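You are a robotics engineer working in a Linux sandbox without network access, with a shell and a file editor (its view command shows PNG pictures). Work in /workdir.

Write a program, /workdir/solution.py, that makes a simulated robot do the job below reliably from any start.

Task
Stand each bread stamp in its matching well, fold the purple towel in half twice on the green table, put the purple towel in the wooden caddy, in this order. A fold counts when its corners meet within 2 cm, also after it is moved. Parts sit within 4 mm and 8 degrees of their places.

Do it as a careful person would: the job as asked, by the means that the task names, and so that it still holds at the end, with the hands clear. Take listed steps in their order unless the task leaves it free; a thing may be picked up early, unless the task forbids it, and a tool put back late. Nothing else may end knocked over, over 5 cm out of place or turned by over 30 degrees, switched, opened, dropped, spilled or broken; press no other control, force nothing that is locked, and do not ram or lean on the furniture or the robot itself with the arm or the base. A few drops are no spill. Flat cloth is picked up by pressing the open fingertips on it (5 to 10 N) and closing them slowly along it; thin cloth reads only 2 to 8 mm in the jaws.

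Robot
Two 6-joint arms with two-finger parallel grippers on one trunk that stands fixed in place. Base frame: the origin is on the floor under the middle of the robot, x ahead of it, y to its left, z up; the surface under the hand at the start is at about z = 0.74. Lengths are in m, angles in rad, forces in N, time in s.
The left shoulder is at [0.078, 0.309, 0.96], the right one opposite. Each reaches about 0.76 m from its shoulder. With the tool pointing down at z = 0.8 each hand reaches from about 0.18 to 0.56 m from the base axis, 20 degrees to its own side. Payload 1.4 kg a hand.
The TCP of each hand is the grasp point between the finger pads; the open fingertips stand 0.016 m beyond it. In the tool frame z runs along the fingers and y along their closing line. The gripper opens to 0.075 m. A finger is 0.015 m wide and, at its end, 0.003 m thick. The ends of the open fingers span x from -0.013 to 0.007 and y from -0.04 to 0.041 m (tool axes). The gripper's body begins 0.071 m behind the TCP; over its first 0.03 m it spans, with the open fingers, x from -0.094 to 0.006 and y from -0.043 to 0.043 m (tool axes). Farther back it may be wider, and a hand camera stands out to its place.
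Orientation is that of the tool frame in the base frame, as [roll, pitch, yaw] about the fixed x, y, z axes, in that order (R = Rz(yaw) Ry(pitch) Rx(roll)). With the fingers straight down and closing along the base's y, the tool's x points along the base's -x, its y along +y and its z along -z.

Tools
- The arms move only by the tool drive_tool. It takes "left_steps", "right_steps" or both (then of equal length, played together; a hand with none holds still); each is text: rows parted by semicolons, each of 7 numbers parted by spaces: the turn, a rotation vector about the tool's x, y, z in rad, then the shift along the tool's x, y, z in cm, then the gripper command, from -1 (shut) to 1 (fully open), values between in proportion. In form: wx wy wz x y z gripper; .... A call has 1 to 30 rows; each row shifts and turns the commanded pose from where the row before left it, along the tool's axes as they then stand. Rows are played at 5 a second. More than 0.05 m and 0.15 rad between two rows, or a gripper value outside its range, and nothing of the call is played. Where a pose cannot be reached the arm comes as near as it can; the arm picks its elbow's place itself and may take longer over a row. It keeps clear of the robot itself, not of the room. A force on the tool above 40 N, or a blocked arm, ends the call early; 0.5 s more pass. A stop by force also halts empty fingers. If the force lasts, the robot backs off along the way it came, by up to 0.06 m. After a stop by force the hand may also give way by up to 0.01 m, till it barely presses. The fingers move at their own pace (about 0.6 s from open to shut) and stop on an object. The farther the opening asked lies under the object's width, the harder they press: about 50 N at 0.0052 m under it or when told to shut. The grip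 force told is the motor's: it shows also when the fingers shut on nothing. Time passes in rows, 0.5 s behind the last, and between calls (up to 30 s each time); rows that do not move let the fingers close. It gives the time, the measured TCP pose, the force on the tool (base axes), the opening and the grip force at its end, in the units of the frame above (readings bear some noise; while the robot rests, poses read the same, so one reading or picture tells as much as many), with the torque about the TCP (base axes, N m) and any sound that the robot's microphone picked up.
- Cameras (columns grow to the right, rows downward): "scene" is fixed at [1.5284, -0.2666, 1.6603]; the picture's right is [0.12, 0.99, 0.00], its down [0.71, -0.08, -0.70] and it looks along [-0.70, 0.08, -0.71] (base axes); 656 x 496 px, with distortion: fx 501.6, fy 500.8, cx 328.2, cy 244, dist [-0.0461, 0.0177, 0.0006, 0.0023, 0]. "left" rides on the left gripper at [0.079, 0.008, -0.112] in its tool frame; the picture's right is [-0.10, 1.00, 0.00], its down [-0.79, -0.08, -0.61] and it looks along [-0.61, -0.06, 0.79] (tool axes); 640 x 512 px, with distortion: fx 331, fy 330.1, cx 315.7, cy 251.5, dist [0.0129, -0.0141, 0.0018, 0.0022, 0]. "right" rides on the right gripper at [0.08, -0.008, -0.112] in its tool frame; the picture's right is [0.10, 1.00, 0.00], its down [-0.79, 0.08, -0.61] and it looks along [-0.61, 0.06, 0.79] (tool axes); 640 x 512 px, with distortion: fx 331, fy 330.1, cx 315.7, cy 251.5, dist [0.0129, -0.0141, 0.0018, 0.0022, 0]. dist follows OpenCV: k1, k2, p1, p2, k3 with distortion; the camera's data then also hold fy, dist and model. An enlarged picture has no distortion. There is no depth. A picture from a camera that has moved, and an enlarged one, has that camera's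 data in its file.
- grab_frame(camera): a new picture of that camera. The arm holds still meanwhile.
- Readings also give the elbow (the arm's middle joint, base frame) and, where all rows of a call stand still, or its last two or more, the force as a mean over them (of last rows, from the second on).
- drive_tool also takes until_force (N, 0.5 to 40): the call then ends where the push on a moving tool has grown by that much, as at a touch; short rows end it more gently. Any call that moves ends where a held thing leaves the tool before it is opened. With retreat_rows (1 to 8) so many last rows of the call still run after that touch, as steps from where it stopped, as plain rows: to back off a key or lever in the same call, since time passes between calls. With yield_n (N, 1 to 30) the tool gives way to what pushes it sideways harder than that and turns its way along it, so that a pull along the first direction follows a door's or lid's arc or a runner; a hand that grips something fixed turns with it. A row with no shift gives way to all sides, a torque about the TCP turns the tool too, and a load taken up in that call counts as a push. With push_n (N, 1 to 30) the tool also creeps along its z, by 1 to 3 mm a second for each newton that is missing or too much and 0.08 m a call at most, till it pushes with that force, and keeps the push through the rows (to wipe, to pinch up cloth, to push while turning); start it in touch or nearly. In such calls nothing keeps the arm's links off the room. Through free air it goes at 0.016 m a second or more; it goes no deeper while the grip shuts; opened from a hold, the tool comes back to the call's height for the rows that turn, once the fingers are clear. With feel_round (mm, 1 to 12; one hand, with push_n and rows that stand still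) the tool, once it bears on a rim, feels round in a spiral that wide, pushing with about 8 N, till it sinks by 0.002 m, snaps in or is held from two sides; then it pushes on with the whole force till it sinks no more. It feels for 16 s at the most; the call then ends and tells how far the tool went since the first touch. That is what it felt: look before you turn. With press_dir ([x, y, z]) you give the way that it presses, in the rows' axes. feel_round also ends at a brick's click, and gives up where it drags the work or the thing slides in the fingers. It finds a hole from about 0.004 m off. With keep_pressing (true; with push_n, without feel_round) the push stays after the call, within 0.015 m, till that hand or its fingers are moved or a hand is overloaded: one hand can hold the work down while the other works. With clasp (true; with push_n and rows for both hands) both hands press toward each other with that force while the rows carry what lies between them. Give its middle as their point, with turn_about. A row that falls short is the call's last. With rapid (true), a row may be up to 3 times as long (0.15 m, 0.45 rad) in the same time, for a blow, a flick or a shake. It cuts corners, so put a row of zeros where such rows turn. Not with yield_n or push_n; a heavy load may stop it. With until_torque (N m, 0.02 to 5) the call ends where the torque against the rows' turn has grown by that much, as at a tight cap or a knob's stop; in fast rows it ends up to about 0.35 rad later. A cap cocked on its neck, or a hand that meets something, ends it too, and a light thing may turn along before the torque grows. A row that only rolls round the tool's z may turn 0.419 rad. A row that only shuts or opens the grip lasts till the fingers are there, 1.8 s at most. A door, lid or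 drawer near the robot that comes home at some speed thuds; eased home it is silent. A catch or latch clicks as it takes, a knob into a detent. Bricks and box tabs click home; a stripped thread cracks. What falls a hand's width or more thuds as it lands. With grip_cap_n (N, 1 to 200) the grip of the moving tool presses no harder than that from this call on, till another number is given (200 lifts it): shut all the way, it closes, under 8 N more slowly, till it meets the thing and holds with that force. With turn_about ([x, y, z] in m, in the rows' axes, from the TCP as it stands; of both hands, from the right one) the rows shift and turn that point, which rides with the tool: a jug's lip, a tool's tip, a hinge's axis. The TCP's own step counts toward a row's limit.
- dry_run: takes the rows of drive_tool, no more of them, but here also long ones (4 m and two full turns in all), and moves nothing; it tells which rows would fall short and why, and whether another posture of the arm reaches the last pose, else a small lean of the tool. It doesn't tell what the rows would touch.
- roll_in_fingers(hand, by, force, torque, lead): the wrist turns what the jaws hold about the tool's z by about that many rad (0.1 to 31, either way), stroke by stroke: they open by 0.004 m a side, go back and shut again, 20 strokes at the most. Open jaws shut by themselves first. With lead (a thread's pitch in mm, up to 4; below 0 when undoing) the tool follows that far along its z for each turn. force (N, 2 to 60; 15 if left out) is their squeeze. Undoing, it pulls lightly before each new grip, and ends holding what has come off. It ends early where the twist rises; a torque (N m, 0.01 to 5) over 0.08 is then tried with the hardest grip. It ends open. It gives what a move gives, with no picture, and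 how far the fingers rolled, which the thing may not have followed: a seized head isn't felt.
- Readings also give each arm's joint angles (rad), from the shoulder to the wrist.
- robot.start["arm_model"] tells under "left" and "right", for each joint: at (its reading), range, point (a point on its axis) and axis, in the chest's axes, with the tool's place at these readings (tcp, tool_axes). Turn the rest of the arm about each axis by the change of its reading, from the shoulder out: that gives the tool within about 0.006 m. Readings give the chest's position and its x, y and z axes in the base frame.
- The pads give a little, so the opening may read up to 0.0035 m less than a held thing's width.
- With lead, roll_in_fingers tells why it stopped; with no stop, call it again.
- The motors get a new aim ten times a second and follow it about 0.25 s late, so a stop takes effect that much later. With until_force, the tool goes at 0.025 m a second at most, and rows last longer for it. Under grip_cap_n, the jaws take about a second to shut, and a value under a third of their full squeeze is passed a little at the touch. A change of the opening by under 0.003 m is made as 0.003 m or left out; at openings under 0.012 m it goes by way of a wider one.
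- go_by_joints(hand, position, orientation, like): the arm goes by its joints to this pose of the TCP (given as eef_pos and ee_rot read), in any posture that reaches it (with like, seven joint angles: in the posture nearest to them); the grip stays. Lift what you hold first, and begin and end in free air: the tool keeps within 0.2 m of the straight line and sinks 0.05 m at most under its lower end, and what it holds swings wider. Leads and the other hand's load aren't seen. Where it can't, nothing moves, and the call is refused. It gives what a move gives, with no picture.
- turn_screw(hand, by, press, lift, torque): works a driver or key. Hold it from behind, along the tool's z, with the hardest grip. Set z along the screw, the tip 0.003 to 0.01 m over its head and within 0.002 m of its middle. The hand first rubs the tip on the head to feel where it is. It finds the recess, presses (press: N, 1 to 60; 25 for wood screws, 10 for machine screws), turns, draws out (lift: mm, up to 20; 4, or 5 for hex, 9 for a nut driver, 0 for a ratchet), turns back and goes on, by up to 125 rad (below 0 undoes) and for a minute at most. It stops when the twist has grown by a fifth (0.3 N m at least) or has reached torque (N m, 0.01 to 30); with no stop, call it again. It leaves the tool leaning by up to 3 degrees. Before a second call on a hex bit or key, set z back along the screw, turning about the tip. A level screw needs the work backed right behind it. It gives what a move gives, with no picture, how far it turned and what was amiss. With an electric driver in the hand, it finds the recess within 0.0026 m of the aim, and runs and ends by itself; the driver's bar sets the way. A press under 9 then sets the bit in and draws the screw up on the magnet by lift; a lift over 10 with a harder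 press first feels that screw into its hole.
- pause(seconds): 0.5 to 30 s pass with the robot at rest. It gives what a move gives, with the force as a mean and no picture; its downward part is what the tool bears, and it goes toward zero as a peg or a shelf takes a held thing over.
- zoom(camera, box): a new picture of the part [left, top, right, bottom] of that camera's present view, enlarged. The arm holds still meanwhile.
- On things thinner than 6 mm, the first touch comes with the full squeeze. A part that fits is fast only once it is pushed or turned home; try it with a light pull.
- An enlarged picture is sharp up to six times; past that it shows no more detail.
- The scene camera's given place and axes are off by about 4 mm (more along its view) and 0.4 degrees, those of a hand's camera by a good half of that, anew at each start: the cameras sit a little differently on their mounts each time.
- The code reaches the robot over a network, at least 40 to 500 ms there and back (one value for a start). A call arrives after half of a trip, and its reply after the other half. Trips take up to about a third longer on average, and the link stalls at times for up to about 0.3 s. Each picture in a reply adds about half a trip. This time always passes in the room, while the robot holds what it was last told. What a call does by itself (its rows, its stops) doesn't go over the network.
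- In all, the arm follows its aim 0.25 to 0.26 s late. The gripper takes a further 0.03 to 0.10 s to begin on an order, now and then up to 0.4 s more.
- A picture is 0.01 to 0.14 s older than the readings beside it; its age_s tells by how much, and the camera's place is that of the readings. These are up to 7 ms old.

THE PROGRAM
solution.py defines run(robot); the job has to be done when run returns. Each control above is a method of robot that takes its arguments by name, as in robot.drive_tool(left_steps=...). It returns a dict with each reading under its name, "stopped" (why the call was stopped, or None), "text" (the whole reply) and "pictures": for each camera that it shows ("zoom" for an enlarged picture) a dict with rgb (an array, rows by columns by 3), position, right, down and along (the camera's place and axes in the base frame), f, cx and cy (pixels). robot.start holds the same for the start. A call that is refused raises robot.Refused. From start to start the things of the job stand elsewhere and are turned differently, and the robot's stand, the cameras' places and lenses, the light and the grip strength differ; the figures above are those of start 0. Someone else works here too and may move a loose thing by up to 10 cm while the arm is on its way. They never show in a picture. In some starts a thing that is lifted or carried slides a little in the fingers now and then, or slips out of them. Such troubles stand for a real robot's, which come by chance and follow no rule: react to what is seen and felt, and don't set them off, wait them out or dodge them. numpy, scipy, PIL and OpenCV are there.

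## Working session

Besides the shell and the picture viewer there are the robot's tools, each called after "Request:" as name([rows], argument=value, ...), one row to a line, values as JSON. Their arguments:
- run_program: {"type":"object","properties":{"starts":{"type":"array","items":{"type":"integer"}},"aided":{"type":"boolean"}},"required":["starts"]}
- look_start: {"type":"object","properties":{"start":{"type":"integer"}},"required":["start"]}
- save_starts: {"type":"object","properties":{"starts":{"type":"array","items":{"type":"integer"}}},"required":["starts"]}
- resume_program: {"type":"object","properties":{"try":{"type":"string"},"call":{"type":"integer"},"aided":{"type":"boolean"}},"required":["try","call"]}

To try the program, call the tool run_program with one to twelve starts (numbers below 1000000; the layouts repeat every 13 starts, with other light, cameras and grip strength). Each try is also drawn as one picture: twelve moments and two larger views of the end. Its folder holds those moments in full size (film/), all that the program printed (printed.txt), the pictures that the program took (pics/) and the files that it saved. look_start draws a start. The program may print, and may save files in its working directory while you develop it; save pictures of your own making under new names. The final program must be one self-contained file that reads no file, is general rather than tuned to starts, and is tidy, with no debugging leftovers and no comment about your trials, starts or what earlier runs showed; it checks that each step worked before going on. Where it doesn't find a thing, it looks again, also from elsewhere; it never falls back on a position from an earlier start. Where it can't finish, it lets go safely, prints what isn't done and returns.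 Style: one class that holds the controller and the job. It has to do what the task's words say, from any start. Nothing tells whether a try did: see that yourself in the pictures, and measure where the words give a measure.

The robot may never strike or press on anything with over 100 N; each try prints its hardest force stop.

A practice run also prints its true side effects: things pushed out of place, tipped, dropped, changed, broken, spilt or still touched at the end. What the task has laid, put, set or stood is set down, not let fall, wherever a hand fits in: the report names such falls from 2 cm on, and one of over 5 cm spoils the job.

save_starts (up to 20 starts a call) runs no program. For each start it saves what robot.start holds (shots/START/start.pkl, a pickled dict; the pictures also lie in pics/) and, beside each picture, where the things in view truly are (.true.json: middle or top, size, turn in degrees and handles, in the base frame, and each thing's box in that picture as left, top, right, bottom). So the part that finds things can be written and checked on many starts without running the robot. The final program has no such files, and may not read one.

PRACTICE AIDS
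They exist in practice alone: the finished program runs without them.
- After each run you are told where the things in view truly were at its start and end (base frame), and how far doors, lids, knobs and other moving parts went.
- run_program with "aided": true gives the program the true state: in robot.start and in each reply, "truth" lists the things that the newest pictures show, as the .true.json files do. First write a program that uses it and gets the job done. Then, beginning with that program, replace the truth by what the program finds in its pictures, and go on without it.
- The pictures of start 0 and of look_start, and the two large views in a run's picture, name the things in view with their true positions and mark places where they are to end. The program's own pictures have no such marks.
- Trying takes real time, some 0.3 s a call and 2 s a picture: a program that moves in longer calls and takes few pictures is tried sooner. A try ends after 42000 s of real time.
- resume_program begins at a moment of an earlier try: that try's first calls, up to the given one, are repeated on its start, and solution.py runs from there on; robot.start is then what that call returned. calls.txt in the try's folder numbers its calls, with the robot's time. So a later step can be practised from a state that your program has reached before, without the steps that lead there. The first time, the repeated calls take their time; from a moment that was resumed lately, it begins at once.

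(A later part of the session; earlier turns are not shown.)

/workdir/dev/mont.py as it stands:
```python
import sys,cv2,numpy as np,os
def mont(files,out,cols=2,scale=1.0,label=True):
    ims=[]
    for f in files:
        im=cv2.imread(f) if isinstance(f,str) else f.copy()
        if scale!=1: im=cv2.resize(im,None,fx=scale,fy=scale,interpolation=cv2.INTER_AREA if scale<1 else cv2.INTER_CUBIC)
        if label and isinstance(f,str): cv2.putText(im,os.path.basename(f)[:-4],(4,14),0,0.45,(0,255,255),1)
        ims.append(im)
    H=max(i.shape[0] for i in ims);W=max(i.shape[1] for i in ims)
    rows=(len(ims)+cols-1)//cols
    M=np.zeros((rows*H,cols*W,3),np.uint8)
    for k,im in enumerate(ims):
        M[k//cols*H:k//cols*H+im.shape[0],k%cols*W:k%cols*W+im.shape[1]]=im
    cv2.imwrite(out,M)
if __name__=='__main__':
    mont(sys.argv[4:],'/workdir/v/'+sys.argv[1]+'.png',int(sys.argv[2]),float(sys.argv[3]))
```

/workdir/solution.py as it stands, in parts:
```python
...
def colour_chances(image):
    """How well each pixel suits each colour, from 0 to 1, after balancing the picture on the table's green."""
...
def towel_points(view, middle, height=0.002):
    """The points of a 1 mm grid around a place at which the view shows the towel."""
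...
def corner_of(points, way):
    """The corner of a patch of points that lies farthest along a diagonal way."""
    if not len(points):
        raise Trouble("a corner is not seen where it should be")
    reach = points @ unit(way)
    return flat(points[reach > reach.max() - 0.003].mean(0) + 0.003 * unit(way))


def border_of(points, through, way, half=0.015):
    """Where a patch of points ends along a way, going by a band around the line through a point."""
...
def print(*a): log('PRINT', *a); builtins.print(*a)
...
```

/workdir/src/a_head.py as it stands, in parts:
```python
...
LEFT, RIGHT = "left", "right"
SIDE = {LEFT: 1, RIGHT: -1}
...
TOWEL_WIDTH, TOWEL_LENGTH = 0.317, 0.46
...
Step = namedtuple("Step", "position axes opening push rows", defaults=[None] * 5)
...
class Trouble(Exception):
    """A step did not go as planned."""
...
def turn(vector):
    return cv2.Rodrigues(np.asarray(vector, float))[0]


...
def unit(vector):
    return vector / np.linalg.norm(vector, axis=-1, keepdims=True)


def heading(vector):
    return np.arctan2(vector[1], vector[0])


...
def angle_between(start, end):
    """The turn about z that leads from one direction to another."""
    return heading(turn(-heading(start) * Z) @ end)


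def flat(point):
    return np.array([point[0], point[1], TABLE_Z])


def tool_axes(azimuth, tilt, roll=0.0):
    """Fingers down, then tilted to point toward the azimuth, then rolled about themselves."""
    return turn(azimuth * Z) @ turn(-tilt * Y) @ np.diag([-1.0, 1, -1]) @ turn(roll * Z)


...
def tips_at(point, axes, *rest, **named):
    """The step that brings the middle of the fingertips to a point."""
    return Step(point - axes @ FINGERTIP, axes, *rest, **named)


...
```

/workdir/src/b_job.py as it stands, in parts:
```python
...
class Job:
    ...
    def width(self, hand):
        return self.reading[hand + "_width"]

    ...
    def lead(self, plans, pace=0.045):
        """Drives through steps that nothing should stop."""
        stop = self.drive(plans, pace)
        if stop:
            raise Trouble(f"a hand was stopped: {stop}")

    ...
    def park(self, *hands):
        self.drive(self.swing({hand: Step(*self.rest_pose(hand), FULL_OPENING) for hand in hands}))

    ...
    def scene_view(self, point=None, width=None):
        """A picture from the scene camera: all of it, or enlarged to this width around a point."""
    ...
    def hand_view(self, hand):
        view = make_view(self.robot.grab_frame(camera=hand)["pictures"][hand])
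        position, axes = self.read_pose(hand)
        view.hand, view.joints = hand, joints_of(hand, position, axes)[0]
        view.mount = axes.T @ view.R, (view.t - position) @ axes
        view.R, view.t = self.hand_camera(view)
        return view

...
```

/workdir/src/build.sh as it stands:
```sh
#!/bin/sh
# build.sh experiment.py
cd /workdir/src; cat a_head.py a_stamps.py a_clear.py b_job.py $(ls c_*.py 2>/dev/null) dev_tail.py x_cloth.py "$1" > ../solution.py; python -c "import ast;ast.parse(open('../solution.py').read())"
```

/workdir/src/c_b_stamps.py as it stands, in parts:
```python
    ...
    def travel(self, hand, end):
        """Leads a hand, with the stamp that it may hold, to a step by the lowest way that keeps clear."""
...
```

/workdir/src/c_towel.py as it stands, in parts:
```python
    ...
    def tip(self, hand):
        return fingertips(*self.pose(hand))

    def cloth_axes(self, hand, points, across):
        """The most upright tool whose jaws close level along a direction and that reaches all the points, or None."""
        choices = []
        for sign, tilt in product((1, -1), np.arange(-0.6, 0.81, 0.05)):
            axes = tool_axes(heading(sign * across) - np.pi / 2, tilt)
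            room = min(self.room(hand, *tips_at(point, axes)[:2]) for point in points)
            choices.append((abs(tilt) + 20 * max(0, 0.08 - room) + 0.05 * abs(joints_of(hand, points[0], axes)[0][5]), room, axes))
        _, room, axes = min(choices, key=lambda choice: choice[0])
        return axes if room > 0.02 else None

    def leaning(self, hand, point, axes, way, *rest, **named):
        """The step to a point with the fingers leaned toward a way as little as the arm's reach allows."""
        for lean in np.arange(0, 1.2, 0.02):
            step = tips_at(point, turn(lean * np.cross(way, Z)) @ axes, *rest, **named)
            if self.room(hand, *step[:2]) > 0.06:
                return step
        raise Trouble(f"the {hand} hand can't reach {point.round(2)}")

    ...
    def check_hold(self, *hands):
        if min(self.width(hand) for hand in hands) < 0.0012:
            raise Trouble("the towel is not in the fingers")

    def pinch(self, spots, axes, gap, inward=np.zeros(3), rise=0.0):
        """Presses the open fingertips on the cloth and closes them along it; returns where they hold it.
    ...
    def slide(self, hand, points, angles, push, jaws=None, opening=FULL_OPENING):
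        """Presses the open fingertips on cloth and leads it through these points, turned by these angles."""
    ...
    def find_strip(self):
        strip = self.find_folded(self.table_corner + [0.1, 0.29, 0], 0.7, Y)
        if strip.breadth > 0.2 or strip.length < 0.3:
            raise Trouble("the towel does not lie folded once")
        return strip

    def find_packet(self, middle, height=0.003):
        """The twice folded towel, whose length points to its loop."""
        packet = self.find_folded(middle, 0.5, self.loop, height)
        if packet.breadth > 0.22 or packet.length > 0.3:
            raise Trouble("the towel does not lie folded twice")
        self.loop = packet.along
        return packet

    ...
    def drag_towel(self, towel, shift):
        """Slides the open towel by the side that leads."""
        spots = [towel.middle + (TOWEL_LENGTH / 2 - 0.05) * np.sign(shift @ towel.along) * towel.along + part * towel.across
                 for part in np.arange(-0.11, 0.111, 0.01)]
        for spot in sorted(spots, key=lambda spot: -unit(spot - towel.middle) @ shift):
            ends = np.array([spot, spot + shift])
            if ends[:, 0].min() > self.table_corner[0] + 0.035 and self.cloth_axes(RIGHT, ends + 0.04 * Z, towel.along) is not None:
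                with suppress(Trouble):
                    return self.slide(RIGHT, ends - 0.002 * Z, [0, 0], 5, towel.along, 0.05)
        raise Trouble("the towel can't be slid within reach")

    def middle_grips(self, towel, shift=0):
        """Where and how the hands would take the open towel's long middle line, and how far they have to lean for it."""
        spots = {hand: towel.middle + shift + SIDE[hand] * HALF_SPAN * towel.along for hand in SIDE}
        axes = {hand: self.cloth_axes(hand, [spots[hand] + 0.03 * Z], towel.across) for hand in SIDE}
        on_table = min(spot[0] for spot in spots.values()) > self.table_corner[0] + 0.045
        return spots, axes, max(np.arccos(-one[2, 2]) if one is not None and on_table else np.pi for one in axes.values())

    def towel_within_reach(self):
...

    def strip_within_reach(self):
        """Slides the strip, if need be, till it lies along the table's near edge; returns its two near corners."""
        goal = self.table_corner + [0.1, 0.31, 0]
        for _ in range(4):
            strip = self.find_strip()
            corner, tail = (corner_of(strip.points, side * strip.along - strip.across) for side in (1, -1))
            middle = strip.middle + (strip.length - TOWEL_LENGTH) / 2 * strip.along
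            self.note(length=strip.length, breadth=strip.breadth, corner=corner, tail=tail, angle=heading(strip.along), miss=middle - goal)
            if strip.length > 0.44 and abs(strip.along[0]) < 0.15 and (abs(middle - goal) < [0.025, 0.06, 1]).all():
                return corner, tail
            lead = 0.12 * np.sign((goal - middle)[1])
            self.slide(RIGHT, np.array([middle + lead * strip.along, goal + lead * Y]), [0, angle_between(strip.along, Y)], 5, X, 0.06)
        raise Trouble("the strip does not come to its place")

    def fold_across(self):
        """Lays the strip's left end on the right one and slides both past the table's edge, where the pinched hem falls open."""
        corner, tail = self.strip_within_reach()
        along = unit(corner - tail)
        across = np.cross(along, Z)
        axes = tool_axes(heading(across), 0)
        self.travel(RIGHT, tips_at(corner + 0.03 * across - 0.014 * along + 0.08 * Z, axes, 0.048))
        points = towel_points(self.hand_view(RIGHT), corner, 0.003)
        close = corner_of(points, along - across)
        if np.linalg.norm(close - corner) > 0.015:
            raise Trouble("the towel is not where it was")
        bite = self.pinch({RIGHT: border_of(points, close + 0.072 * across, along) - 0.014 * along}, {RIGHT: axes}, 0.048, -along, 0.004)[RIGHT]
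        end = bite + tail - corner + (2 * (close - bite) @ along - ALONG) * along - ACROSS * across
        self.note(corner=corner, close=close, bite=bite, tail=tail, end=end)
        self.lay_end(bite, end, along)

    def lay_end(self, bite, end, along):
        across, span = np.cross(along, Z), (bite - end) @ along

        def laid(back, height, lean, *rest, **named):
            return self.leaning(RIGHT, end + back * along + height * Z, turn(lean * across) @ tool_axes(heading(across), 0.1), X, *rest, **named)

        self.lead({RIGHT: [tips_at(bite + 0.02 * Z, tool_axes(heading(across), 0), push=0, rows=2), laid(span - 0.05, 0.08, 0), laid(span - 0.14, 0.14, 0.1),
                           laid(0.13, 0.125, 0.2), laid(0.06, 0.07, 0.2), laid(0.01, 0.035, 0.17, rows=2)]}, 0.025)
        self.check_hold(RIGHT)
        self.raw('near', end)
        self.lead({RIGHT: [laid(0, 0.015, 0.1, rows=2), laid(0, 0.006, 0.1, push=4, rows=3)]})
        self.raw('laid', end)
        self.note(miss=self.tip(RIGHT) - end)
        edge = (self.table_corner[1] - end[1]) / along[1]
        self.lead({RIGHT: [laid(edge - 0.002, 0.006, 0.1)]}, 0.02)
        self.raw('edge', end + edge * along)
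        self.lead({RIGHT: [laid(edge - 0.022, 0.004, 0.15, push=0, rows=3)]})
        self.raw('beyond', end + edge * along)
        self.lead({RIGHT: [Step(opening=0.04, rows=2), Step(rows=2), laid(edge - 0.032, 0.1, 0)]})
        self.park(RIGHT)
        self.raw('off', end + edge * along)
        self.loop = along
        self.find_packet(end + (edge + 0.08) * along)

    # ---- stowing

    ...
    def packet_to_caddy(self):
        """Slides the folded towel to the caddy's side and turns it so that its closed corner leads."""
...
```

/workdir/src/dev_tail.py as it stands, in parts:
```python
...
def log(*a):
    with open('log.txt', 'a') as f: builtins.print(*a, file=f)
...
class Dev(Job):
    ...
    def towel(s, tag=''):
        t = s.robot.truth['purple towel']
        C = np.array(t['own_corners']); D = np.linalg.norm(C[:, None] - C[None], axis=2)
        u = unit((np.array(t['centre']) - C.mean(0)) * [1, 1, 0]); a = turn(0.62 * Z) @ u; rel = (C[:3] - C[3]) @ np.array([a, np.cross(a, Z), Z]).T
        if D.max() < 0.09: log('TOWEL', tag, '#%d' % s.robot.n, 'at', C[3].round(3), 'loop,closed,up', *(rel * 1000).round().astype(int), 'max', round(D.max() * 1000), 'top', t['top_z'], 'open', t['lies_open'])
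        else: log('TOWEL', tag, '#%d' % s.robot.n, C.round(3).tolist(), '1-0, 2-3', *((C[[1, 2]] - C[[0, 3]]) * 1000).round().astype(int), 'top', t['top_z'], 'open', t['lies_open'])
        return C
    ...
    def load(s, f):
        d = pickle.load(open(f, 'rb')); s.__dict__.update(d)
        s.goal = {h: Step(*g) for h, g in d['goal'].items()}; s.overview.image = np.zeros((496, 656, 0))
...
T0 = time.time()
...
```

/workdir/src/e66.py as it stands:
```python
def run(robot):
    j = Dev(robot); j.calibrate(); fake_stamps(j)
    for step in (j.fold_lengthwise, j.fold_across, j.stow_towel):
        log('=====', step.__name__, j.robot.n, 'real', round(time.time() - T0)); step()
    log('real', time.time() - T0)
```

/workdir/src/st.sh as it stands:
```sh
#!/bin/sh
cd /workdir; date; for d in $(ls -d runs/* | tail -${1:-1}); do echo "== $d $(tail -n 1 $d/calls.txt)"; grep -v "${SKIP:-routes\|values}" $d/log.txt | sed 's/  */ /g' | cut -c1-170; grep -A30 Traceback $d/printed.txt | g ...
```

```bash
cd /workdir; ls runs/090_start1/pics/*.png | tail -12 | tr '\n' ' '; python dev/mont.py a 3 0.8 $(ls runs/090_start1/pics/*zoom.png | tail -10 | sed -n '1p;3p;4p;8p;9p;10p')
```

```text
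runs/090_start1/pics/046_right.png runs/090_start1/pics/061_zoom.png runs/090_start1/pics/063_zoom.png runs/090_start1/pics/068_zoom.png runs/090_start1/pics/071_left.png runs/090_start1/pics/079_zoom.png runs/090_start1/pics/081_zoom.png runs/090_start1/pics/084_zoom.png runs/090_start1/pics/086_zoom.png runs/090_start1/pics/088_zoom.png runs/090_start1/pics/092_zoom.png runs/090_start1/pics/097_zoom.png 
```

View /workdir/v/a.png

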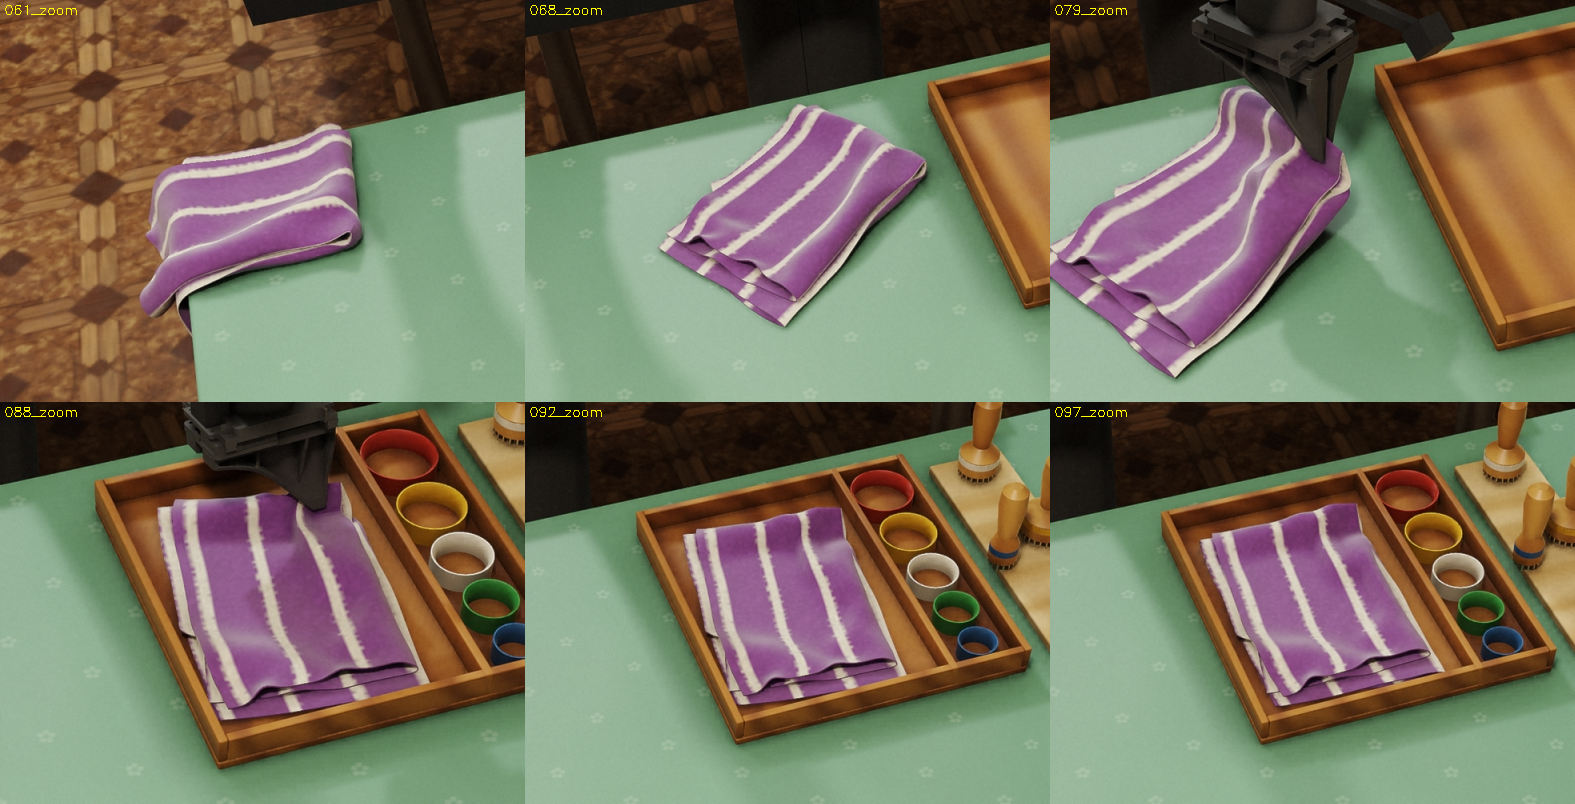

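```bash
cd /workdir; python - <<'EOF'
s = open('src/c_towel.py').read()
def rep(a, b):
    global s
    assert s.count(a) == 1, a
    s = s.replace(a, b)
a = s.index("    def cloth_axes(self"); b = s.index("    def leaning(self")
s = s[:a] + s[b:]
rep("""            if ends[:, 0].min() > self.table_corner[0] + 0.035 and self.cloth_axes(RIGHT, ends + 0.04 * Z, towel.along) is not None:
""", """            if ends[:, 0].min() > self.table_corner[0] + 0.035:
""")
rep("""        axes = {hand: self.cloth_axes(hand, [spots[hand] + 0.03 * Z], towel.across) for hand in SIDE}
        on_table = min(spot[0] for spot in spots.values()) > self.table_corner[0] + 0.045
        return spots, axes, max(np.arccos(-one[2, 2]) if one is not None and on_table else np.pi for one in axes.values())
""", """        if min(spot[0] for spot in spots.values()) > self.table_corner[0] + 0.045:
            with suppress(Trouble):
                axes = {hand: self.leaning(hand, spots[hand] + 0.03 * Z, tool_axes(heading(-towel.along), 0), -towel.along).axes for hand in SIDE}
                return spots, axes, np.arccos(min(-one[2, 2] for one in axes.values()))
        return spots, None, np.pi
""")
rep("""laid(0.13, 0.125, 0.2), laid(0.06, 0.07, 0.2), laid(0.01, 0.035, 0.17, rows=2)]}, 0.025)
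        self.check_hold(RIGHT)
        self.raw('near', end)
        self.lead({RIGHT: [laid(0, 0.015, 0.1, rows=2), laid(0, 0.006, 0.1, push=4, rows=3)]})
""", """laid(0.13, 0.12, 0.2), laid(0.07, 0.06, 0.2), laid(0.035, 0.028, 0.17, rows=2)]}, 0.025)
        self.check_hold(RIGHT)
        self.raw('near', end)
        self.lead({RIGHT: [laid(0, 0.013, 0.1, rows=3)]})
        self.raw('taut', end)
        self.lead({RIGHT: [laid(0, 0.006, 0.1, push=4, rows=3)]})
""")
open('src/c_towel.py', 'w').write(s)
EOF
cat > src/e70.py <<'EOF'
ALONG, ACROSS = 0.004, 0.012
def run(robot):
    j = Dev(robot); j.load('/workdir/runs/090_start1/040_state.pkl'); j.verbose = 1
    corner, close, bite, tail = (flat(p) for p in ([0.2882, 0.0051], [0.2904, 0.0099], [0.3644, -0.038], [0.2891, -0.4535]))
    along = unit(corner - tail); across = np.cross(along, Z)
    j.lay_end(bite, bite + tail - corner + (2 * (close - bite) @ along - ALONG) * along - ACROSS * across, along)
    j.packet_to_caddy()
    log('real', time.time() - T0)
EOF
sh src/build.sh e70.py
```

```text
(no output)
```

Request:
resume_program(try="090_start1", call=40, aided=true)

```text
start 1: the program ran to its end; ended at 136 s after 19 calls; force stops 0; side effects: none; picture: runs/091_start1/film.png
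truly, at the start (base frame, m): wooden caddy middle [0.47, 0.19, 0.755], turned 90.0 degrees; smallest bread stamp middle [0.485, 0.365, 0.796], turned 10.0 degrees; small bread stamp middle [0.645, 0.518, 0.755], turned 162.0 degrees; medium bread stamp middle [0.356, 0.4, 0.796], turned 90.0 degrees; large bread stamp middle [0.46, 0.422, 0.796], turned 12.0 degrees; largest bread stamp middle [0.56, 0.421, 0.796], turned -45.0 degrees; purple towel middle [0.446, -0.283, 0.741], its own corners [[0.595, -0.039, 0.741], [0.278, -0.057, 0.742], [0.301, -0.518, 0.741], [0.618, -0.5, 0.741]], 100% lying open; green table top [0.67, 0.07, 0.74], turned 90.0 degrees; wooden caddy top [0.47, 0.154, 0.748], turned 90.0 degrees; stamp board middle [0.49, 0.4, 0.745], turned 90.0 degrees
truly, at the end (base frame, m): wooden caddy middle [0.47, 0.19, 0.755], turned 90.0 degrees; smallest bread stamp middle [0.485, 0.365, 0.796], turned 10.0 degrees; small bread stamp middle [0.645, 0.518, 0.755], turned 162.0 degrees; medium bread stamp middle [0.356, 0.4, 0.796], turned 90.0 degrees; large bread stamp middle [0.46, 0.422, 0.796], turned 12.0 degrees; largest bread stamp middle [0.56, 0.421, 0.796], turned -45.0 degrees; purple towel middle [0.428, -0.109, 0.745], its own corners [[0.445, -0.227, 0.746], [0.428, -0.229, 0.744], [0.441, -0.242, 0.743], [0.442, -0.242, 0.741]], 27% lying open; green table top [0.67, 0.07, 0.74], turned 90.0 degrees; wooden caddy top [0.47, 0.154, 0.748], turned 90.0 degrees; stamp board middle [0.49, 0.4, 0.745], turned 90.0 degrees
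truly, parts that move: noodle machine crank turns from 0 (shut) to 360 (open) degrees: -0 at the start, -0 to -0 on the way, -0 at the end
```

```bash
cd /workdir; SKIP='routes\|lag\|jaws' sh src/st.sh 1; python dev/mont.py a 3 0.8 $(ls $(ls -d runs/* | tail -1)/pics/*zoom.png | tail -9 | sed -n '1,3p;5,6p;9p')
```

```text
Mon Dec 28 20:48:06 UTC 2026
== runs/091_start1 59 135.8 s zoom
near #2 tip [ 351. -368. 768.] [ 300 -348 779] [ 296 -399 776] [ 288 -450 743] [ 286 -444 741] top 0.815 w 0.0029
taut #4 tip [ 352. -402. 755.] [ 298 -386 767] [ 293 -425 768] [ 289 -455 743] [ 287 -449 741] top 0.802 w 0.0029
laid #6 tip [ 354. -406. 746.] [ 301 -399 772] [ 295 -427 767] [ 288 -454 743] [ 286 -447 741] top 0.792 w 0.0026
 note #6 miss [ 0.0011 -0.0014 0.006 ]
edge #8 tip [ 350. -530. 744.] [ 303 -526 774] [ 292 -548 767] [ 284 -550 711] [ 284 -542 709] top 0.789 w 0.0026
beyond #10 tip [ 353. -555. 746.] [ 303 -551 772] [ 297 -580 755] [ 290 -539 677] [ 291 -537 677] top 0.79 w 0.0026
off #13 tip [ 246. -426. 1045.] [ 298 -570 705] [ 284 -558 706] [ 289 -539 676] [ 290 -534 677] top 0.769 w 0.0749
TOWEL seen #14 at [ 0.29 -0.534 0.677] loop,closed,up [-35 13 28] [-25 -3 29] [-5 0 -1] max 46 top 0.769 open 0.23
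TOWEL seen #15 at [ 0.29 -0.534 0.677] loop,closed,up [-35 13 28] [-25 -3 29] [-5 0 -1] max 46 top 0.769 open 0.23
 note #15 length 0.168 breadth 0.185 miss [-0.0702 -0.3727 0. ] angle 0.5855
TOWEL seen #19 at [ 0.442 -0.242 0.741] loop,closed,up [ 9 12 5] [19 -2 3] [ 1 -1 2] max 19 top 0.768 open 0.27
 note #19 length 0.2543 breadth 0.1644 miss [0.0043 0.0044 0. ] angle -0.1355
real 680.2429463863373
```

View /workdir/v/a.png

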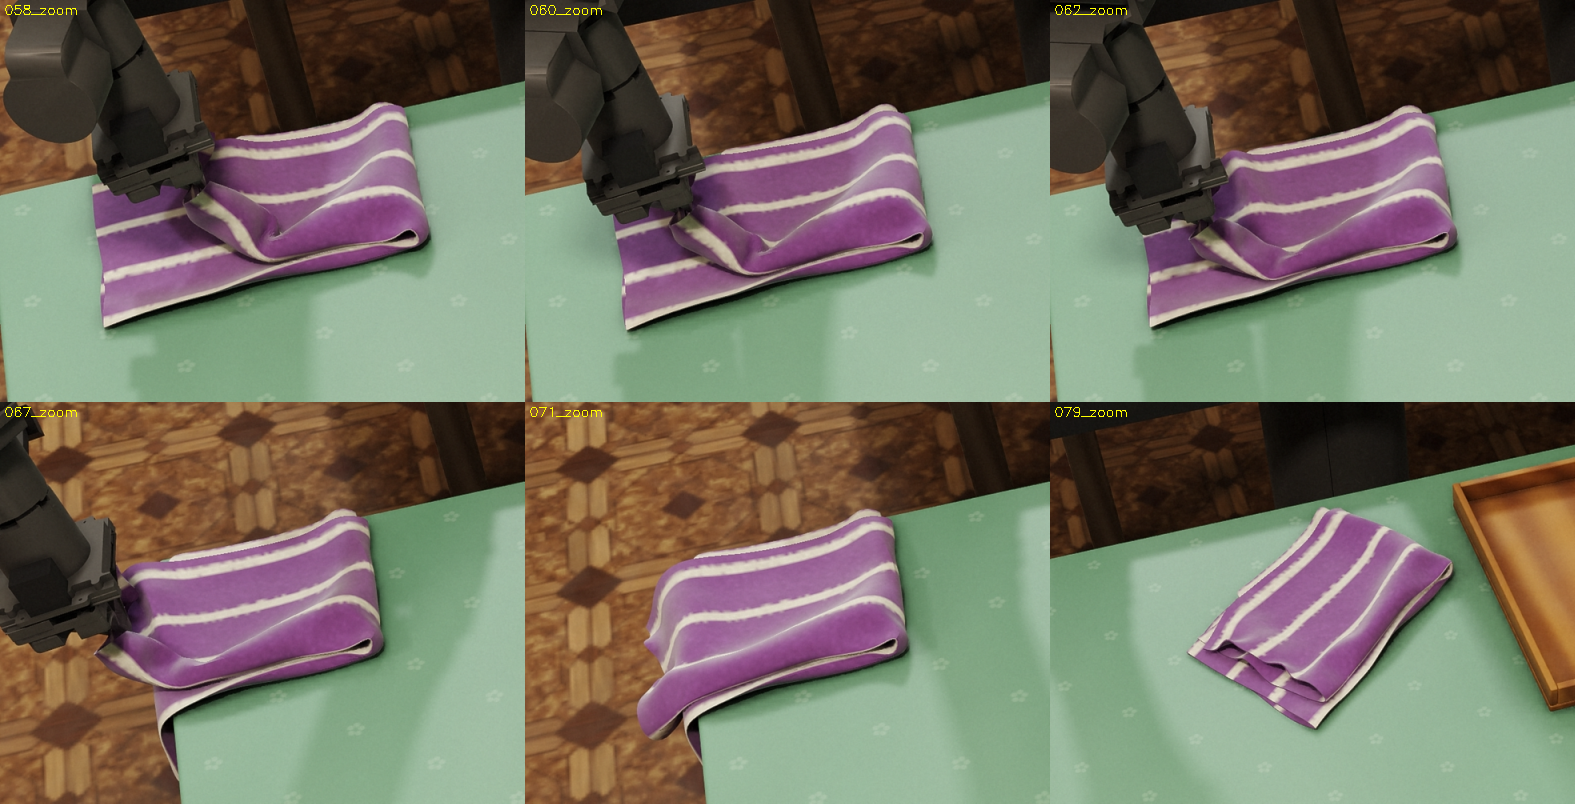

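```bash
cd /workdir; cat > dev/loop.py <<'EOF'
import sys, glob, pickle
exec(open('/workdir/solution.py').read())
def load(f):
    d = pickle.load(open(f, 'rb')); v = d['view']; v.image = v.rgb.astype(np.float32); v.chance = colour_chances(v.image); return v, d
for f in sys.argv[1:]:
    v, d = load(f); C = np.array(d['truth']['purple towel']['own_corners'])
    mid = flat([C[3, 0] + 0.08, C[3, 1] + 0.12]); P = towel_points(v, mid, 0.003)
    far = corner_of(P, X - Y)
    print(f[-30:], 'far', (far[:2] * 1000).round(), 'true tail', C[2:, 1], 'loop at x', [round(1000 * (border_of(P, flat([C[3, 0] + a, mid[1]]), Y, 0.01)[1] - C[2:, 1].mean())) for a in (0.0, 0.03, 0.06, 0.09, 0.12, 0.14)],
          'tail', [round(1000 * (border_of(P, flat([C[3, 0] + a, mid[1]]), -Y, 0.01)[1] - C[2:, 1].mean())) for a in (0.09, 0.12, 0.14)])
EOF
python dev/loop.py runs/089_start1/010_scene.view runs/089_start1/012_scene.view runs/091_start1/002_scene.view runs/091_start1/004_scene.view runs/091_start1/006_scene.view
```

```text
runs/089_start1/010_scene.view far [ 439. -461.] true tail [-0.452 -0.445] loop at x [211, 211, 212, 212, 209, 204] tail [-7, -10, -13]
runs/089_start1/012_scene.view far [ 433. -462.] true tail [-0.448 -0.442] loop at x [206, 204, 206, 207, 205, 200] tail [-7, -13, -16]
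runs/091_start1/002_scene.view far [ 442. -459.] true tail [-0.45  -0.444] loop at x [242, 238, 238, 234, 234, 230] tail [-7, -10, -12]
runs/091_start1/004_scene.view far [ 444. -461.] true tail [-0.455 -0.449] loop at x [229, 226, 226, 222, 222, 215] tail [-5, -7, -9]
runs/091_start1/006_scene.view far [ 441. -462.] true tail [-0.454 -0.447] loop at x [228, 224, 224, 220, 220, 214] tail [-6, -9, -11]
```

```bash
cd /workdir; python - <<'EOF'
s = open('src/c_towel.py').read()
a = s.index("    def strip_within_reach(self):"); b = s.index("    # ---- stowing")
new = '''    def strip_within_reach(self):
        """Slides the strip, if need be, till it lies along the table's near edge."""
        goal = self.table_corner + [0.1, 0.31, 0]
        for _ in range(4):
            strip = self.find_strip()
            middle = strip.middle + (strip.length - TOWEL_LENGTH) / 2 * strip.along
            self.note(length=strip.length, breadth=strip.breadth, angle=heading(strip.along), miss=middle - goal)
            if strip.length > 0.44 and abs(strip.along[0]) < 0.15 and (abs(middle - goal) < [0.025, 0.06, 1]).all():
                return strip
            lead = 0.12 * np.sign((goal - middle)[1])
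            self.slide(RIGHT, np.array([middle + lead * strip.along, goal + lead * Y]), [0, angle_between(strip.along, Y)], 5, X, 0.06)
        raise Trouble("the strip does not come to its place")

    def take_end(self, strip):
        """Pinches the strip's left hem; returns where the fingers hold it, and their place when it lies on the other hem."""
        corner, tail = (corner_of(strip.points, side * strip.along - strip.across) for side in (1, -1))
        along, across, axes = strip.along, strip.across, tool_axes(heading(strip.across), 0)
        self.travel(RIGHT, tips_at(corner + 0.03 * across - 0.014 * along + 0.08 * Z, axes, 0.048))
        points = towel_points(self.hand_view(RIGHT), corner, 0.003)
        close = corner_of(points, along - across)
        if np.linalg.norm(close - corner) > 0.015:
            raise Trouble("the towel is not where it was")
        bite = self.pinch({RIGHT: border_of(points, close + 0.072 * across, along) - 0.014 * along}, {RIGHT: axes}, 0.048, -along, 0.004)[RIGHT]
        self.note(corner=corner, close=close, bite=bite, tail=tail)
        return bite, bite + tail - corner + 2 * (close - bite) @ along * along - ACROSS * across

    def upper_half_lacks(self, strip):
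        """How much shorter than the lower half the strip's upper half is, going by the loop between them."""
        points = towel_points(self.scene_view(strip.middle - 0.1 * strip.along, 0.45), strip.middle, 0.003)
        now, before = (corner_of(seen, strip.across - strip.along) for seen in (points, strip.points))
        loop = border_of(points, strip.middle - 0.04 * strip.across, strip.along)
        self.note(drift=now - before, loop=loop - strip.middle)
        return 2 * ((loop - strip.middle) @ strip.along - np.clip((now - before) @ strip.along, -0.03, 0.005) + 0.01)

    def fold_across(self):
        """Lays the strip's left end on the right one and slides both past the table's edge, where the pinched hem falls open."""
        strip = self.strip_within_reach()
        bite, end = self.take_end(strip)
        along, across, span = strip.along, strip.across, (bite - end) @ strip.along

        def laid(back, height, lean, *rest, **named):
            return self.leaning(RIGHT, end + back * along + height * Z, turn(lean * across) @ tool_axes(heading(across), 0.1), X, *rest, **named)

        self.lead({RIGHT: [laid(span, 0.02, 0, push=0, rows=2), laid(span - 0.05, 0.08, 0), laid(span - 0.14, 0.14, 0.1), laid(0.14, 0.12, 0.2),
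                           laid(0.085, 0.06, 0.2), laid(0.05, 0.028, 0.17, rows=2), laid(0.015, 0.013, 0.1, rows=3)]}, 0.025)
        back = 0.015
        for _ in range(3):
            self.check_hold(RIGHT)
            lack = self.upper_half_lacks(strip)
            self.note(lack=lack, back=back, miss=self.tip(RIGHT) - end - back * along, w=self.width(RIGHT))
            if lack < 0.005:
                break
            back = max(back - 0.9 * lack, -0.05)
            self.lead({RIGHT: [laid(back, 0.013, 0.1)]}, 0.012)
        edge = (self.table_corner[1] - end[1]) / along[1]
        self.lead({RIGHT: [laid(back, 0.006, 0.1, push=4, rows=3), Step(rows=1), laid(edge - 0.002, 0.006, 0.1), Step(rows=1),
                           laid(edge - 0.022, 0.004, 0.15, push=0, rows=3)]}, 0.02)
        self.lead({RIGHT: [Step(opening=0.04, rows=2), Step(rows=2), laid(edge - 0.032, 0.1, 0)]})
        self.park(RIGHT)
        self.loop = along
        self.find_packet(end + (edge + 0.08) * along)

'''
open('src/c_towel.py', 'w').write(s[:a] + new + s[b:])
EOF
sh src/build.sh e66.py
```

```text
(no output)
```

Request:
run_program(starts=[3,9,6], aided=true)

```text
start 3: the program crashed; ended at 86 s after 39 calls; force stops 0; side effects: none; picture: runs/092_start3/film.png
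truly, at the start (base frame, m): wooden caddy middle [0.52, 0.24, 0.755], turned 90.0 degrees; smallest bread stamp middle [0.529, 0.481, 0.796], turned -83.0 degrees; small bread stamp middle [0.684, 0.419, 0.796], turned -176.0 degrees; medium bread stamp middle [0.406, 0.456, 0.796], turned 90.0 degrees; large bread stamp middle [0.476, 0.455, 0.796], turned 90.0 degrees; largest bread stamp middle [0.604, 0.455, 0.796], turned 90.0 degrees; purple towel middle [0.464, -0.297, 0.737], its own corners [[0.656, -0.088, 0.741], [0.342, -0.045, 0.742], [0.288, -0.501, 0.713], [0.589, -0.495, 0.679]], 95% lying open; green table top [0.72, 0.12, 0.74], turned 90.0 degrees; wooden caddy top [0.52, 0.204, 0.748], turned 90.0 degrees; stamp board middle [0.54, 0.455, 0.745], turned 90.0 degrees
truly, at the end (base frame, m): wooden caddy middle [0.52, 0.24, 0.755], turned 90.0 degrees; smallest bread stamp middle [0.529, 0.481, 0.796], turned -83.0 degrees; small bread stamp middle [0.684, 0.419, 0.796], turned -176.0 degrees; medium bread stamp middle [0.406, 0.456, 0.796], turned 90.0 degrees; large bread stamp middle [0.476, 0.455, 0.796], turned 90.0 degrees; largest bread stamp middle [0.604, 0.455, 0.796], turned 90.0 degrees; purple towel middle [0.413, -0.176, 0.742], its own corners [[0.349, 0.063, 0.741], [0.34, 0.058, 0.743], [0.336, -0.402, 0.742], [0.334, -0.395, 0.741]], 53% lying open; green table top [0.72, 0.12, 0.74], turned 90.0 degrees; wooden caddy top [0.52, 0.204, 0.748], turned 90.0 degrees; stamp board middle [0.54, 0.455, 0.745], turned 90.0 degrees
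Traceback (most recent call last):
  File "solution.py", line 1656, in run
    log('=====', step.__name__, j.robot.n, 'real', round(time.time() - T0)); step()
                                                                             ~~~~^^
  File "solution.py", line 1442, in fold_across
    bite, end = self.take_end(strip)
                ~~~~~~~~~~~~~^^^^^^^
  File "solution.py", line 1427, in take_end
    bite = self.pinch({RIGHT: border_of(points, close + 0.072 * across, along) - 0.014 * along}, {RIGHT: axes}, 0.048, -along, 0.004)[RIGHT]
           ~~~~~~~~~~^^^^^^^^^^^^^^^^^^^^^^^^^^^^^^^^^^^^^^^^^^^^^^^^^^^^^^^^^^^^^^^^^^^^^^^^^^^^^^^^^^^^^^^^^^^^^^^^^^^^^^^^^^^^^^^^
  File "solution.py", line 1254, in pinch
    self.lead({hand: [at(hand, 0.015 + 2 * rise, gap, 0), at(hand, 0.006, gap), at(hand, -0.001, gap, 4, 2)] for hand in spots})
    ~~~~~~~~~^^^^^^^^^^^^^^^^^^^^^^^^^^^^^^^^^^^^^^^^^^^^^^^^^^^^^^^^^^^^^^^^^^^^^^^^^^^^^^^^^^^^^^^^^^^^^^^^^^^^^^^^^^^^^^^^^^^
  File "solution.py", line 726, in lead
    stop = self.drive(plans, pace)
  File "solution.py", line 1562, in drive
    r = super().drive(*a, **k)
  File "solution.py", line 713, in drive
    raise Trouble(f"the {hand} hand can't reach that far")
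<run_path>.Trouble: the right hand can't reach that far

start 9: the program ran to its end; ended at 174 s after 85 calls; force stops 0; side effects: none; picture: runs/092_start9/film.png
truly, at the start (base frame, m): wooden caddy middle [0.52, 0.19, 0.755], turned 90.0 degrees; smallest bread stamp middle [0.471, 0.505, 0.754], turned -179.0 degrees; small bread stamp middle [0.665, 0.386, 0.796], turned -93.0 degrees; medium bread stamp middle [0.406, 0.4, 0.796], turned 90.0 degrees; large bread stamp middle [0.482, 0.37, 0.796], turned 176.0 degrees; largest bread stamp middle [0.574, 0.397, 0.796], turned -87.0 degrees; purple towel middle [0.511, -0.349, 0.738], its own corners [[0.709, -0.145, 0.741], [0.397, -0.094, 0.742], [0.321, -0.546, 0.73], [0.633, -0.539, 0.675]], 96% lying open; green table top [0.72, 0.07, 0.74], turned 90.0 degrees; wooden caddy top [0.52, 0.154, 0.748], turned 90.0 degrees; stamp board middle [0.54, 0.4, 0.745], turned 90.0 degrees
truly, at the end (base frame, m): wooden caddy middle [0.52, 0.19, 0.755], turned 90.0 degrees; smallest bread stamp middle [0.471, 0.505, 0.754], turned -179.0 degrees; small bread stamp middle [0.665, 0.386, 0.796], turned -93.0 degrees; medium bread stamp middle [0.406, 0.4, 0.796], turned 90.0 degrees; large bread stamp middle [0.482, 0.37, 0.796], turned 176.0 degrees; largest bread stamp middle [0.574, 0.397, 0.796], turned -87.0 degrees; purple towel middle [0.527, 0.151, 0.753], its own corners [[0.632, 0.103, 0.754], [0.641, 0.085, 0.752], [0.64, 0.074, 0.751], [0.638, 0.071, 0.749]], 26% lying open; green table top [0.72, 0.07, 0.74], turned 90.0 degrees; wooden caddy top [0.52, 0.154, 0.748], turned 90.0 degrees; stamp board middle [0.54, 0.4, 0.745], turned 90.0 degrees
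truly, parts that move: noodle machine crank turns from 0 (shut) to 360 (open) degrees: -0 at the start, -0 to -0 on the way, -0 at the end

start 6: the program ran to its end; ended at 170 s after 83 calls; force stops 0; side effects: none; picture: runs/092_start6/film.png
truly, at the start (base frame, m): wooden caddy middle [0.47, 0.14, 0.755], turned 90.0 degrees; smallest bread stamp middle [0.487, 0.35, 0.796], turned 90.0 degrees; small bread stamp middle [0.73, 0.277, 0.756], turned -111.0 degrees; medium bread stamp middle [0.34, 0.487, 0.757], turned -13.0 degrees; large bread stamp middle [0.426, 0.35, 0.796], turned 90.0 degrees; largest bread stamp middle [0.586, 0.412, 0.791], turned -72.0 degrees; purple towel middle [0.465, -0.375, 0.74], its own corners [[0.679, -0.186, 0.741], [0.371, -0.11, 0.742], [0.259, -0.558, 0.741], [0.566, -0.596, 0.693]], 100% lying open; green table top [0.67, 0.02, 0.74], turned 90.0 degrees; wooden caddy top [0.47, 0.104, 0.748], turned 90.0 degrees; stamp board middle [0.49, 0.35, 0.745], turned 90.0 degrees
truly, at the end (base frame, m): wooden caddy middle [0.47, 0.14, 0.755], turned 90.0 degrees; smallest bread stamp middle [0.487, 0.35, 0.796], turned 90.0 degrees; small bread stamp middle [0.73, 0.277, 0.756], turned -111.0 degrees; medium bread stamp middle [0.34, 0.487, 0.757], turned -13.0 degrees; large bread stamp middle [0.426, 0.35, 0.796], turned 90.0 degrees; largest bread stamp middle [0.586, 0.412, 0.791], turned -72.0 degrees; purple towel middle [0.471, 0.1, 0.753], its own corners [[0.565, 0.029, 0.754], [0.564, 0.02, 0.752], [0.587, 0.019, 0.751], [0.583, 0.015, 0.749]], 27% lying open; green table top [0.67, 0.02, 0.74], turned 90.0 degrees; wooden caddy top [0.47, 0.104, 0.748], turned 90.0 degrees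; stamp board middle [0.49, 0.35, 0.745], turned 90.0 degrees
truly, parts that move: noodle machine crank turns from 0 (shut) to 360 (open) degrees: -0 at the start, -0 to -0 on the way, -0 at the end; geared noodle roller turns from 0 (shut) to 360 (open) degrees: -0 at the start, -0 to -0 on the way, -0 at the end
```

```bash
cd /workdir; SKIP='routes\|lag\|misses\|^ \[\|CAL\|jaws\|widths\|caddy_share\|found\|shift\|edge\|corner' sh src/st.sh 3
```

```text
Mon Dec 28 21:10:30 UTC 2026
== runs/092_start3 39 86.0 s grab_frame
===== fold_lengthwise 20 real 113
TOWEL flat #21 [[0.656, -0.088, 0.741], [0.342, -0.045, 0.742], [0.288, -0.501, 0.713], [0.589, -0.495, 0.679]] 1-0, 2-3 [-314 43 1] [-301 -6 34] top 0.745 open 0.95
 note #21 lean 0.7
TOWEL flat #25 [[0.663, 0.03, 0.741], [0.352, 0.091, 0.742], [0.304, -0.36, 0.687], [0.57, -0.423, 0.741]] 1-0, 2-3 [-311 61 1] [-266 63 -54] top 0.746 open 0.99
 note #25 lean 0.16
 note #32 off [[-0.0001 -0.0005 0. ]
 note #33 w [0.0019 0.0019] grip [50.4 49.9]
TOWEL seen #36 [[0.349, 0.063, 0.741], [0.34, 0.058, 0.743], [0.336, -0.402, 0.742], [0.334, -0.395, 0.741]] 1-0, 2-3 [-9 -5 2] [ 2 -7 1] top 0.756 open 0.53
===== fold_across 36 real 397
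TOWEL seen #37 [[0.349, 0.063, 0.741], [0.34, 0.058, 0.743], [0.336, -0.402, 0.742], [0.334, -0.395, 0.741]] 1-0, 2-3 [-9 -5 2] [ 2 -7 1] top 0.756 open 0.53
 note #37 length 0.4704 breadth 0.1642 angle 1.5539 miss [-0.008 0.0013 0. ]
  File "solution.py", line 726, in lead
    stop = self.drive(plans, pace)
  File "solution.py", line 1562, in drive
    r = super().drive(*a, **k)
  File "solution.py", line 713, in drive
    raise Trouble(f"the {hand} hand can't reach that far")
<run_path>.Trouble: the right hand can't reach that far
== runs/092_start6 83 170.1 s zoom
===== fold_lengthwise 20 real 109
TOWEL flat #21 [[0.679, -0.186, 0.741], [0.371, -0.11, 0.742], [0.259, -0.558, 0.741], [0.566, -0.596, 0.693]] 1-0, 2-3 [-308 76 1] [-307 38 48] top 0.744 open 1.0
 note #21 lean 3.1416
TOWEL flat #25 [[0.608, -0.094, 0.741], [0.299, -0.027, 0.742], [0.254, -0.476, 0.677], [0.509, -0.544, 0.741]] 1-0, 2-3 [-309 67 1] [-255 68 -64] top 0.746 open 0.98
 note #25 lean 0.42
 note #32 off [[-0.0015 -0.0004 0. ]
 note #33 w [0.0019 0.0021] grip [35.2 34.8]
TOWEL seen #36 [[0.292, -0.037, 0.741], [0.284, -0.043, 0.743], [0.288, -0.503, 0.743], [0.287, -0.497, 0.741]] 1-0, 2-3 [-8 -6 2] [ 1 -6 2] top 0.756 open 0.52
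===== fold_across 36 real 374
TOWEL seen #37 [[0.292, -0.037, 0.741], [0.284, -0.043, 0.743], [0.288, -0.503, 0.743], [0.287, -0.497, 0.741]] 1-0, 2-3 [-8 -6 2] [ 1 -6 2] top 0.756 open 0.52
 note #37 length 0.472 breadth 0.167 angle 1.5708 miss [-0.0145 0.002 0. ]
 note #44 off [[ 0.0046 -0.0065 0. ]] w [0.0029] grip [34.7]
 note #46 drift [ 0.0005 -0.006 0. ] loop [-0.04 -0.003 0. ]
 note #46 lack 0.026 back 0.015 miss [-0.0009 0.0022 0.0156] w 0.0027
 note #48 drift [ 0.0005 -0.0309 0. ] loop [-0.04 -0.025 0. ]
 note #48 lack 0.03 back -0.0084 miss [-0.0003 0.0022 0.0144] w 0.0027
 note #50 drift [ 0.002 -0.0575 0. ] loop [-0.04 -0.052 0. ]
 note #50 lack -0.024 back -0.0354 miss [0.0012 0.0025 0.0146] w 0.0027
TOWEL seen #54 at [ 0.3 -0.58 0.644] loop,closed,up [-25 17 32] [-19 3 26] [-5 1 -2] max 44 top 0.767 open 0.19
===== stow_towel 54 real 608
TOWEL seen #55 at [ 0.3 -0.58 0.644] loop,closed,up [-25 17 32] [-19 3 26] [-5 1 -2] max 44 top 0.767 open 0.19
 note #55 length 0.1368 breadth 0.1739 miss [-0.0637 -0.4095 0. ] angle 0.4971
TOWEL seen #59 at [ 0.434 -0.296 0.741] loop,closed,up [28 8 5] [23 1 3] [-1 0 2] max 31 top 0.767 open 0.29
 note #59 length 0.2602 breadth 0.1655 miss [0.0003 0.0053 0. ] angle -0.1212
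 note #66 off [[ 0.0135 -0.016 0. ]] w [0.0034] grip [57.1]
TOWEL up #68 at [ 0.437 -0.305 0.741] loop,closed,up [26 8 5] [22 0 3] [-2 0 2] max 29 top 0.813 open 0.25
TOWEL turned #76 at [0.575 0.008 0.765] loop,closed,up [17 8 -5] [18 0 -1] [-5 2 0] max 23 top 0.79 open 0.25
TOWEL seen #79 at [0.575 0.008 0.765] loop,closed,up [17 7 -5] [18 0 -1] [-5 2 0] max 23 top 0.781 open 0.27
 note #79 length 0.2499 breadth 0.1618 miss [ 0.0035 -0.0111 0. ] angle 0.1309
TOWEL seen #83 at [0.583 0.015 0.749] loop,closed,up [18 13 5] [19 4 3] [-4 4 2] max 24 top 0.777 open 0.27
 note #83 length 0.2491 breadth 0.1643 miss [ 0.0029 -0.0053 0. ] angle 0.0653
real 1091.540280342102
== runs/092_start9 85 174.2 s zoom
===== fold_lengthwise 20 real 114
TOWEL flat #21 [[0.709, -0.145, 0.741], [0.397, -0.094, 0.742], [0.321, -0.546, 0.73], [0.633, -0.539, 0.675]] 1-0, 2-3 [-312 51 1] [-312 -7 55] top 0.744 open 0.96
 note #21 lean 3.1416
TOWEL flat #25 [[0.651, -0.037, 0.741], [0.338, 0.018, 0.742], [0.309, -0.434, 0.681], [0.568, -0.492, 0.741]] 1-0, 2-3 [-313 55 1] [-259 58 -60] top 0.745 open 0.99
 note #25 lean 0.4
 note #32 off [[-0.0036 0.0003 0. ]
 note #33 w [0.002 0.002] grip [35.3 35.6]
TOWEL seen #36 [[0.338, 0.003, 0.741], [0.329, -0.005, 0.743], [0.349, -0.461, 0.743], [0.347, -0.455, 0.741]] 1-0, 2-3 [-9 -8 2] [ 2 -6 2] top 0.756 open 0.53
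===== fold_across 36 real 378
TOWEL seen #37 [[0.338, 0.003, 0.741], [0.329, -0.005, 0.743], [0.349, -0.461, 0.743], [0.347, -0.455, 0.741]] 1-0, 2-3 [-9 -8 2] [ 2 -6 2] top 0.756 open 0.53
 note #37 length 0.4732 breadth 0.1626 angle 1.6153 miss [-0.0098 0.0017 0. ]
 note #44 off [[ 0.0038 -0.0012 0. ]] w [0.0027] grip [35.5]
 note #46 drift [0.0009 0.0019 0. ] loop [-0.0408 0.0164 0. ]
 note #46 lack 0.0527 back 0.015 miss [0.0001 0.0035 0.0137] w 0.0023
 note #48 drift [-0.0634 0.0346 0. ] loop [-0.0391 -0.0206 0. ]
 note #48 lack -0.0276 back -0.0324 miss [0.0008 0.0014 0.0141] w 0.0023
TOWEL seen #52 at [ 0.352 -0.532 0.676] loop,closed,up [-33 29 25] [-25 8 4] [-8 0 0] max 50 top 0.775 open 0.23
===== stow_towel 52 real 581
TOWEL seen #53 at [ 0.352 -0.532 0.676] loop,closed,up [-33 29 25] [-25 8 4] [-8 0 0] max 50 top 0.775 open 0.23
 note #53 length 0.174 breadth 0.193 miss [-0.0608 -0.373 0. ] angle 0.581
TOWEL seen #57 at [ 0.492 -0.247 0.741] loop,closed,up [ 9 28 5] [-4 7 3] [-1 1 2] max 29 top 0.778 open 0.28
 note #57 length 0.2591 breadth 0.163 miss [-0.003 0.0017 0. ] angle -0.1809
TOWEL seen #61 at [ 0.471 -0.248 0.741] loop,closed,up [ 8 28 5] [-5 9 3] [-3 2 2] max 30 top 0.778 open 0.28
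 note #61 length 0.2556 breadth 0.1644 miss [-0.0008 0.0009 0. ] angle -0.0094
 note #68 off [[ 0.009 -0.0069 0. ]] w [0.0097] grip [33.3]
TOWEL up #70 at [ 0.464 -0.252 0.741] loop,closed,up [ 8 31 5] [-4 10 3] [-2 1 2] max 32 top 0.817 open 0.24
TOWEL turned #78 at [0.601 0.052 0.785] loop,closed,up [ -1 16 -22] [-6 7 -6] [-3 2 0] max 27 top 0.787 open 0.24
TOWEL seen #81 at [0.602 0.053 0.785] loop,closed,up [ 0 15 -22] [-5 6 -6] [-3 2 0] max 27 top 0.785 open 0.25
 note #81 length 0.2639 breadth 0.1619 miss [-0.0113 -0.0164 0. ] angle 0.2781
TOWEL seen #85 at [0.638 0.071 0.749] loop,closed,up [ 4 32 5] [-4 14 3] [-2 3 2] max 33 top 0.777 open 0.26
 note #85 length 0.2467 breadth 0.1681 miss [-0.0015 -0.0023 0. ] angle 0.012
real 1044.8741869926453
```

```bash
cd /workdir; ls runs/092_start9/pics/*.png | xargs -n1 basename | tail -18 | tr '\n' ' '; python dev/mont.py a 4 0.62 $(ls runs/092_start9/pics/*.png | tail -16 | sed -n '1p;3,4p;6p') $(ls runs/092_start6/pics/*.png | tail -16 | sed -n '2,3p;5p;8p')
```

```text
035_right.png 046_zoom.png 047_zoom.png 049_right.png 059_zoom.png 061_zoom.png 066_zoom.png 067_zoom.png 073_zoom.png 078_zoom.png 081_left.png 089_zoom.png 091_zoom.png 093_zoom.png 095_zoom.png 098_zoom.png 101_zoom.png 106_zoom.png 
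```

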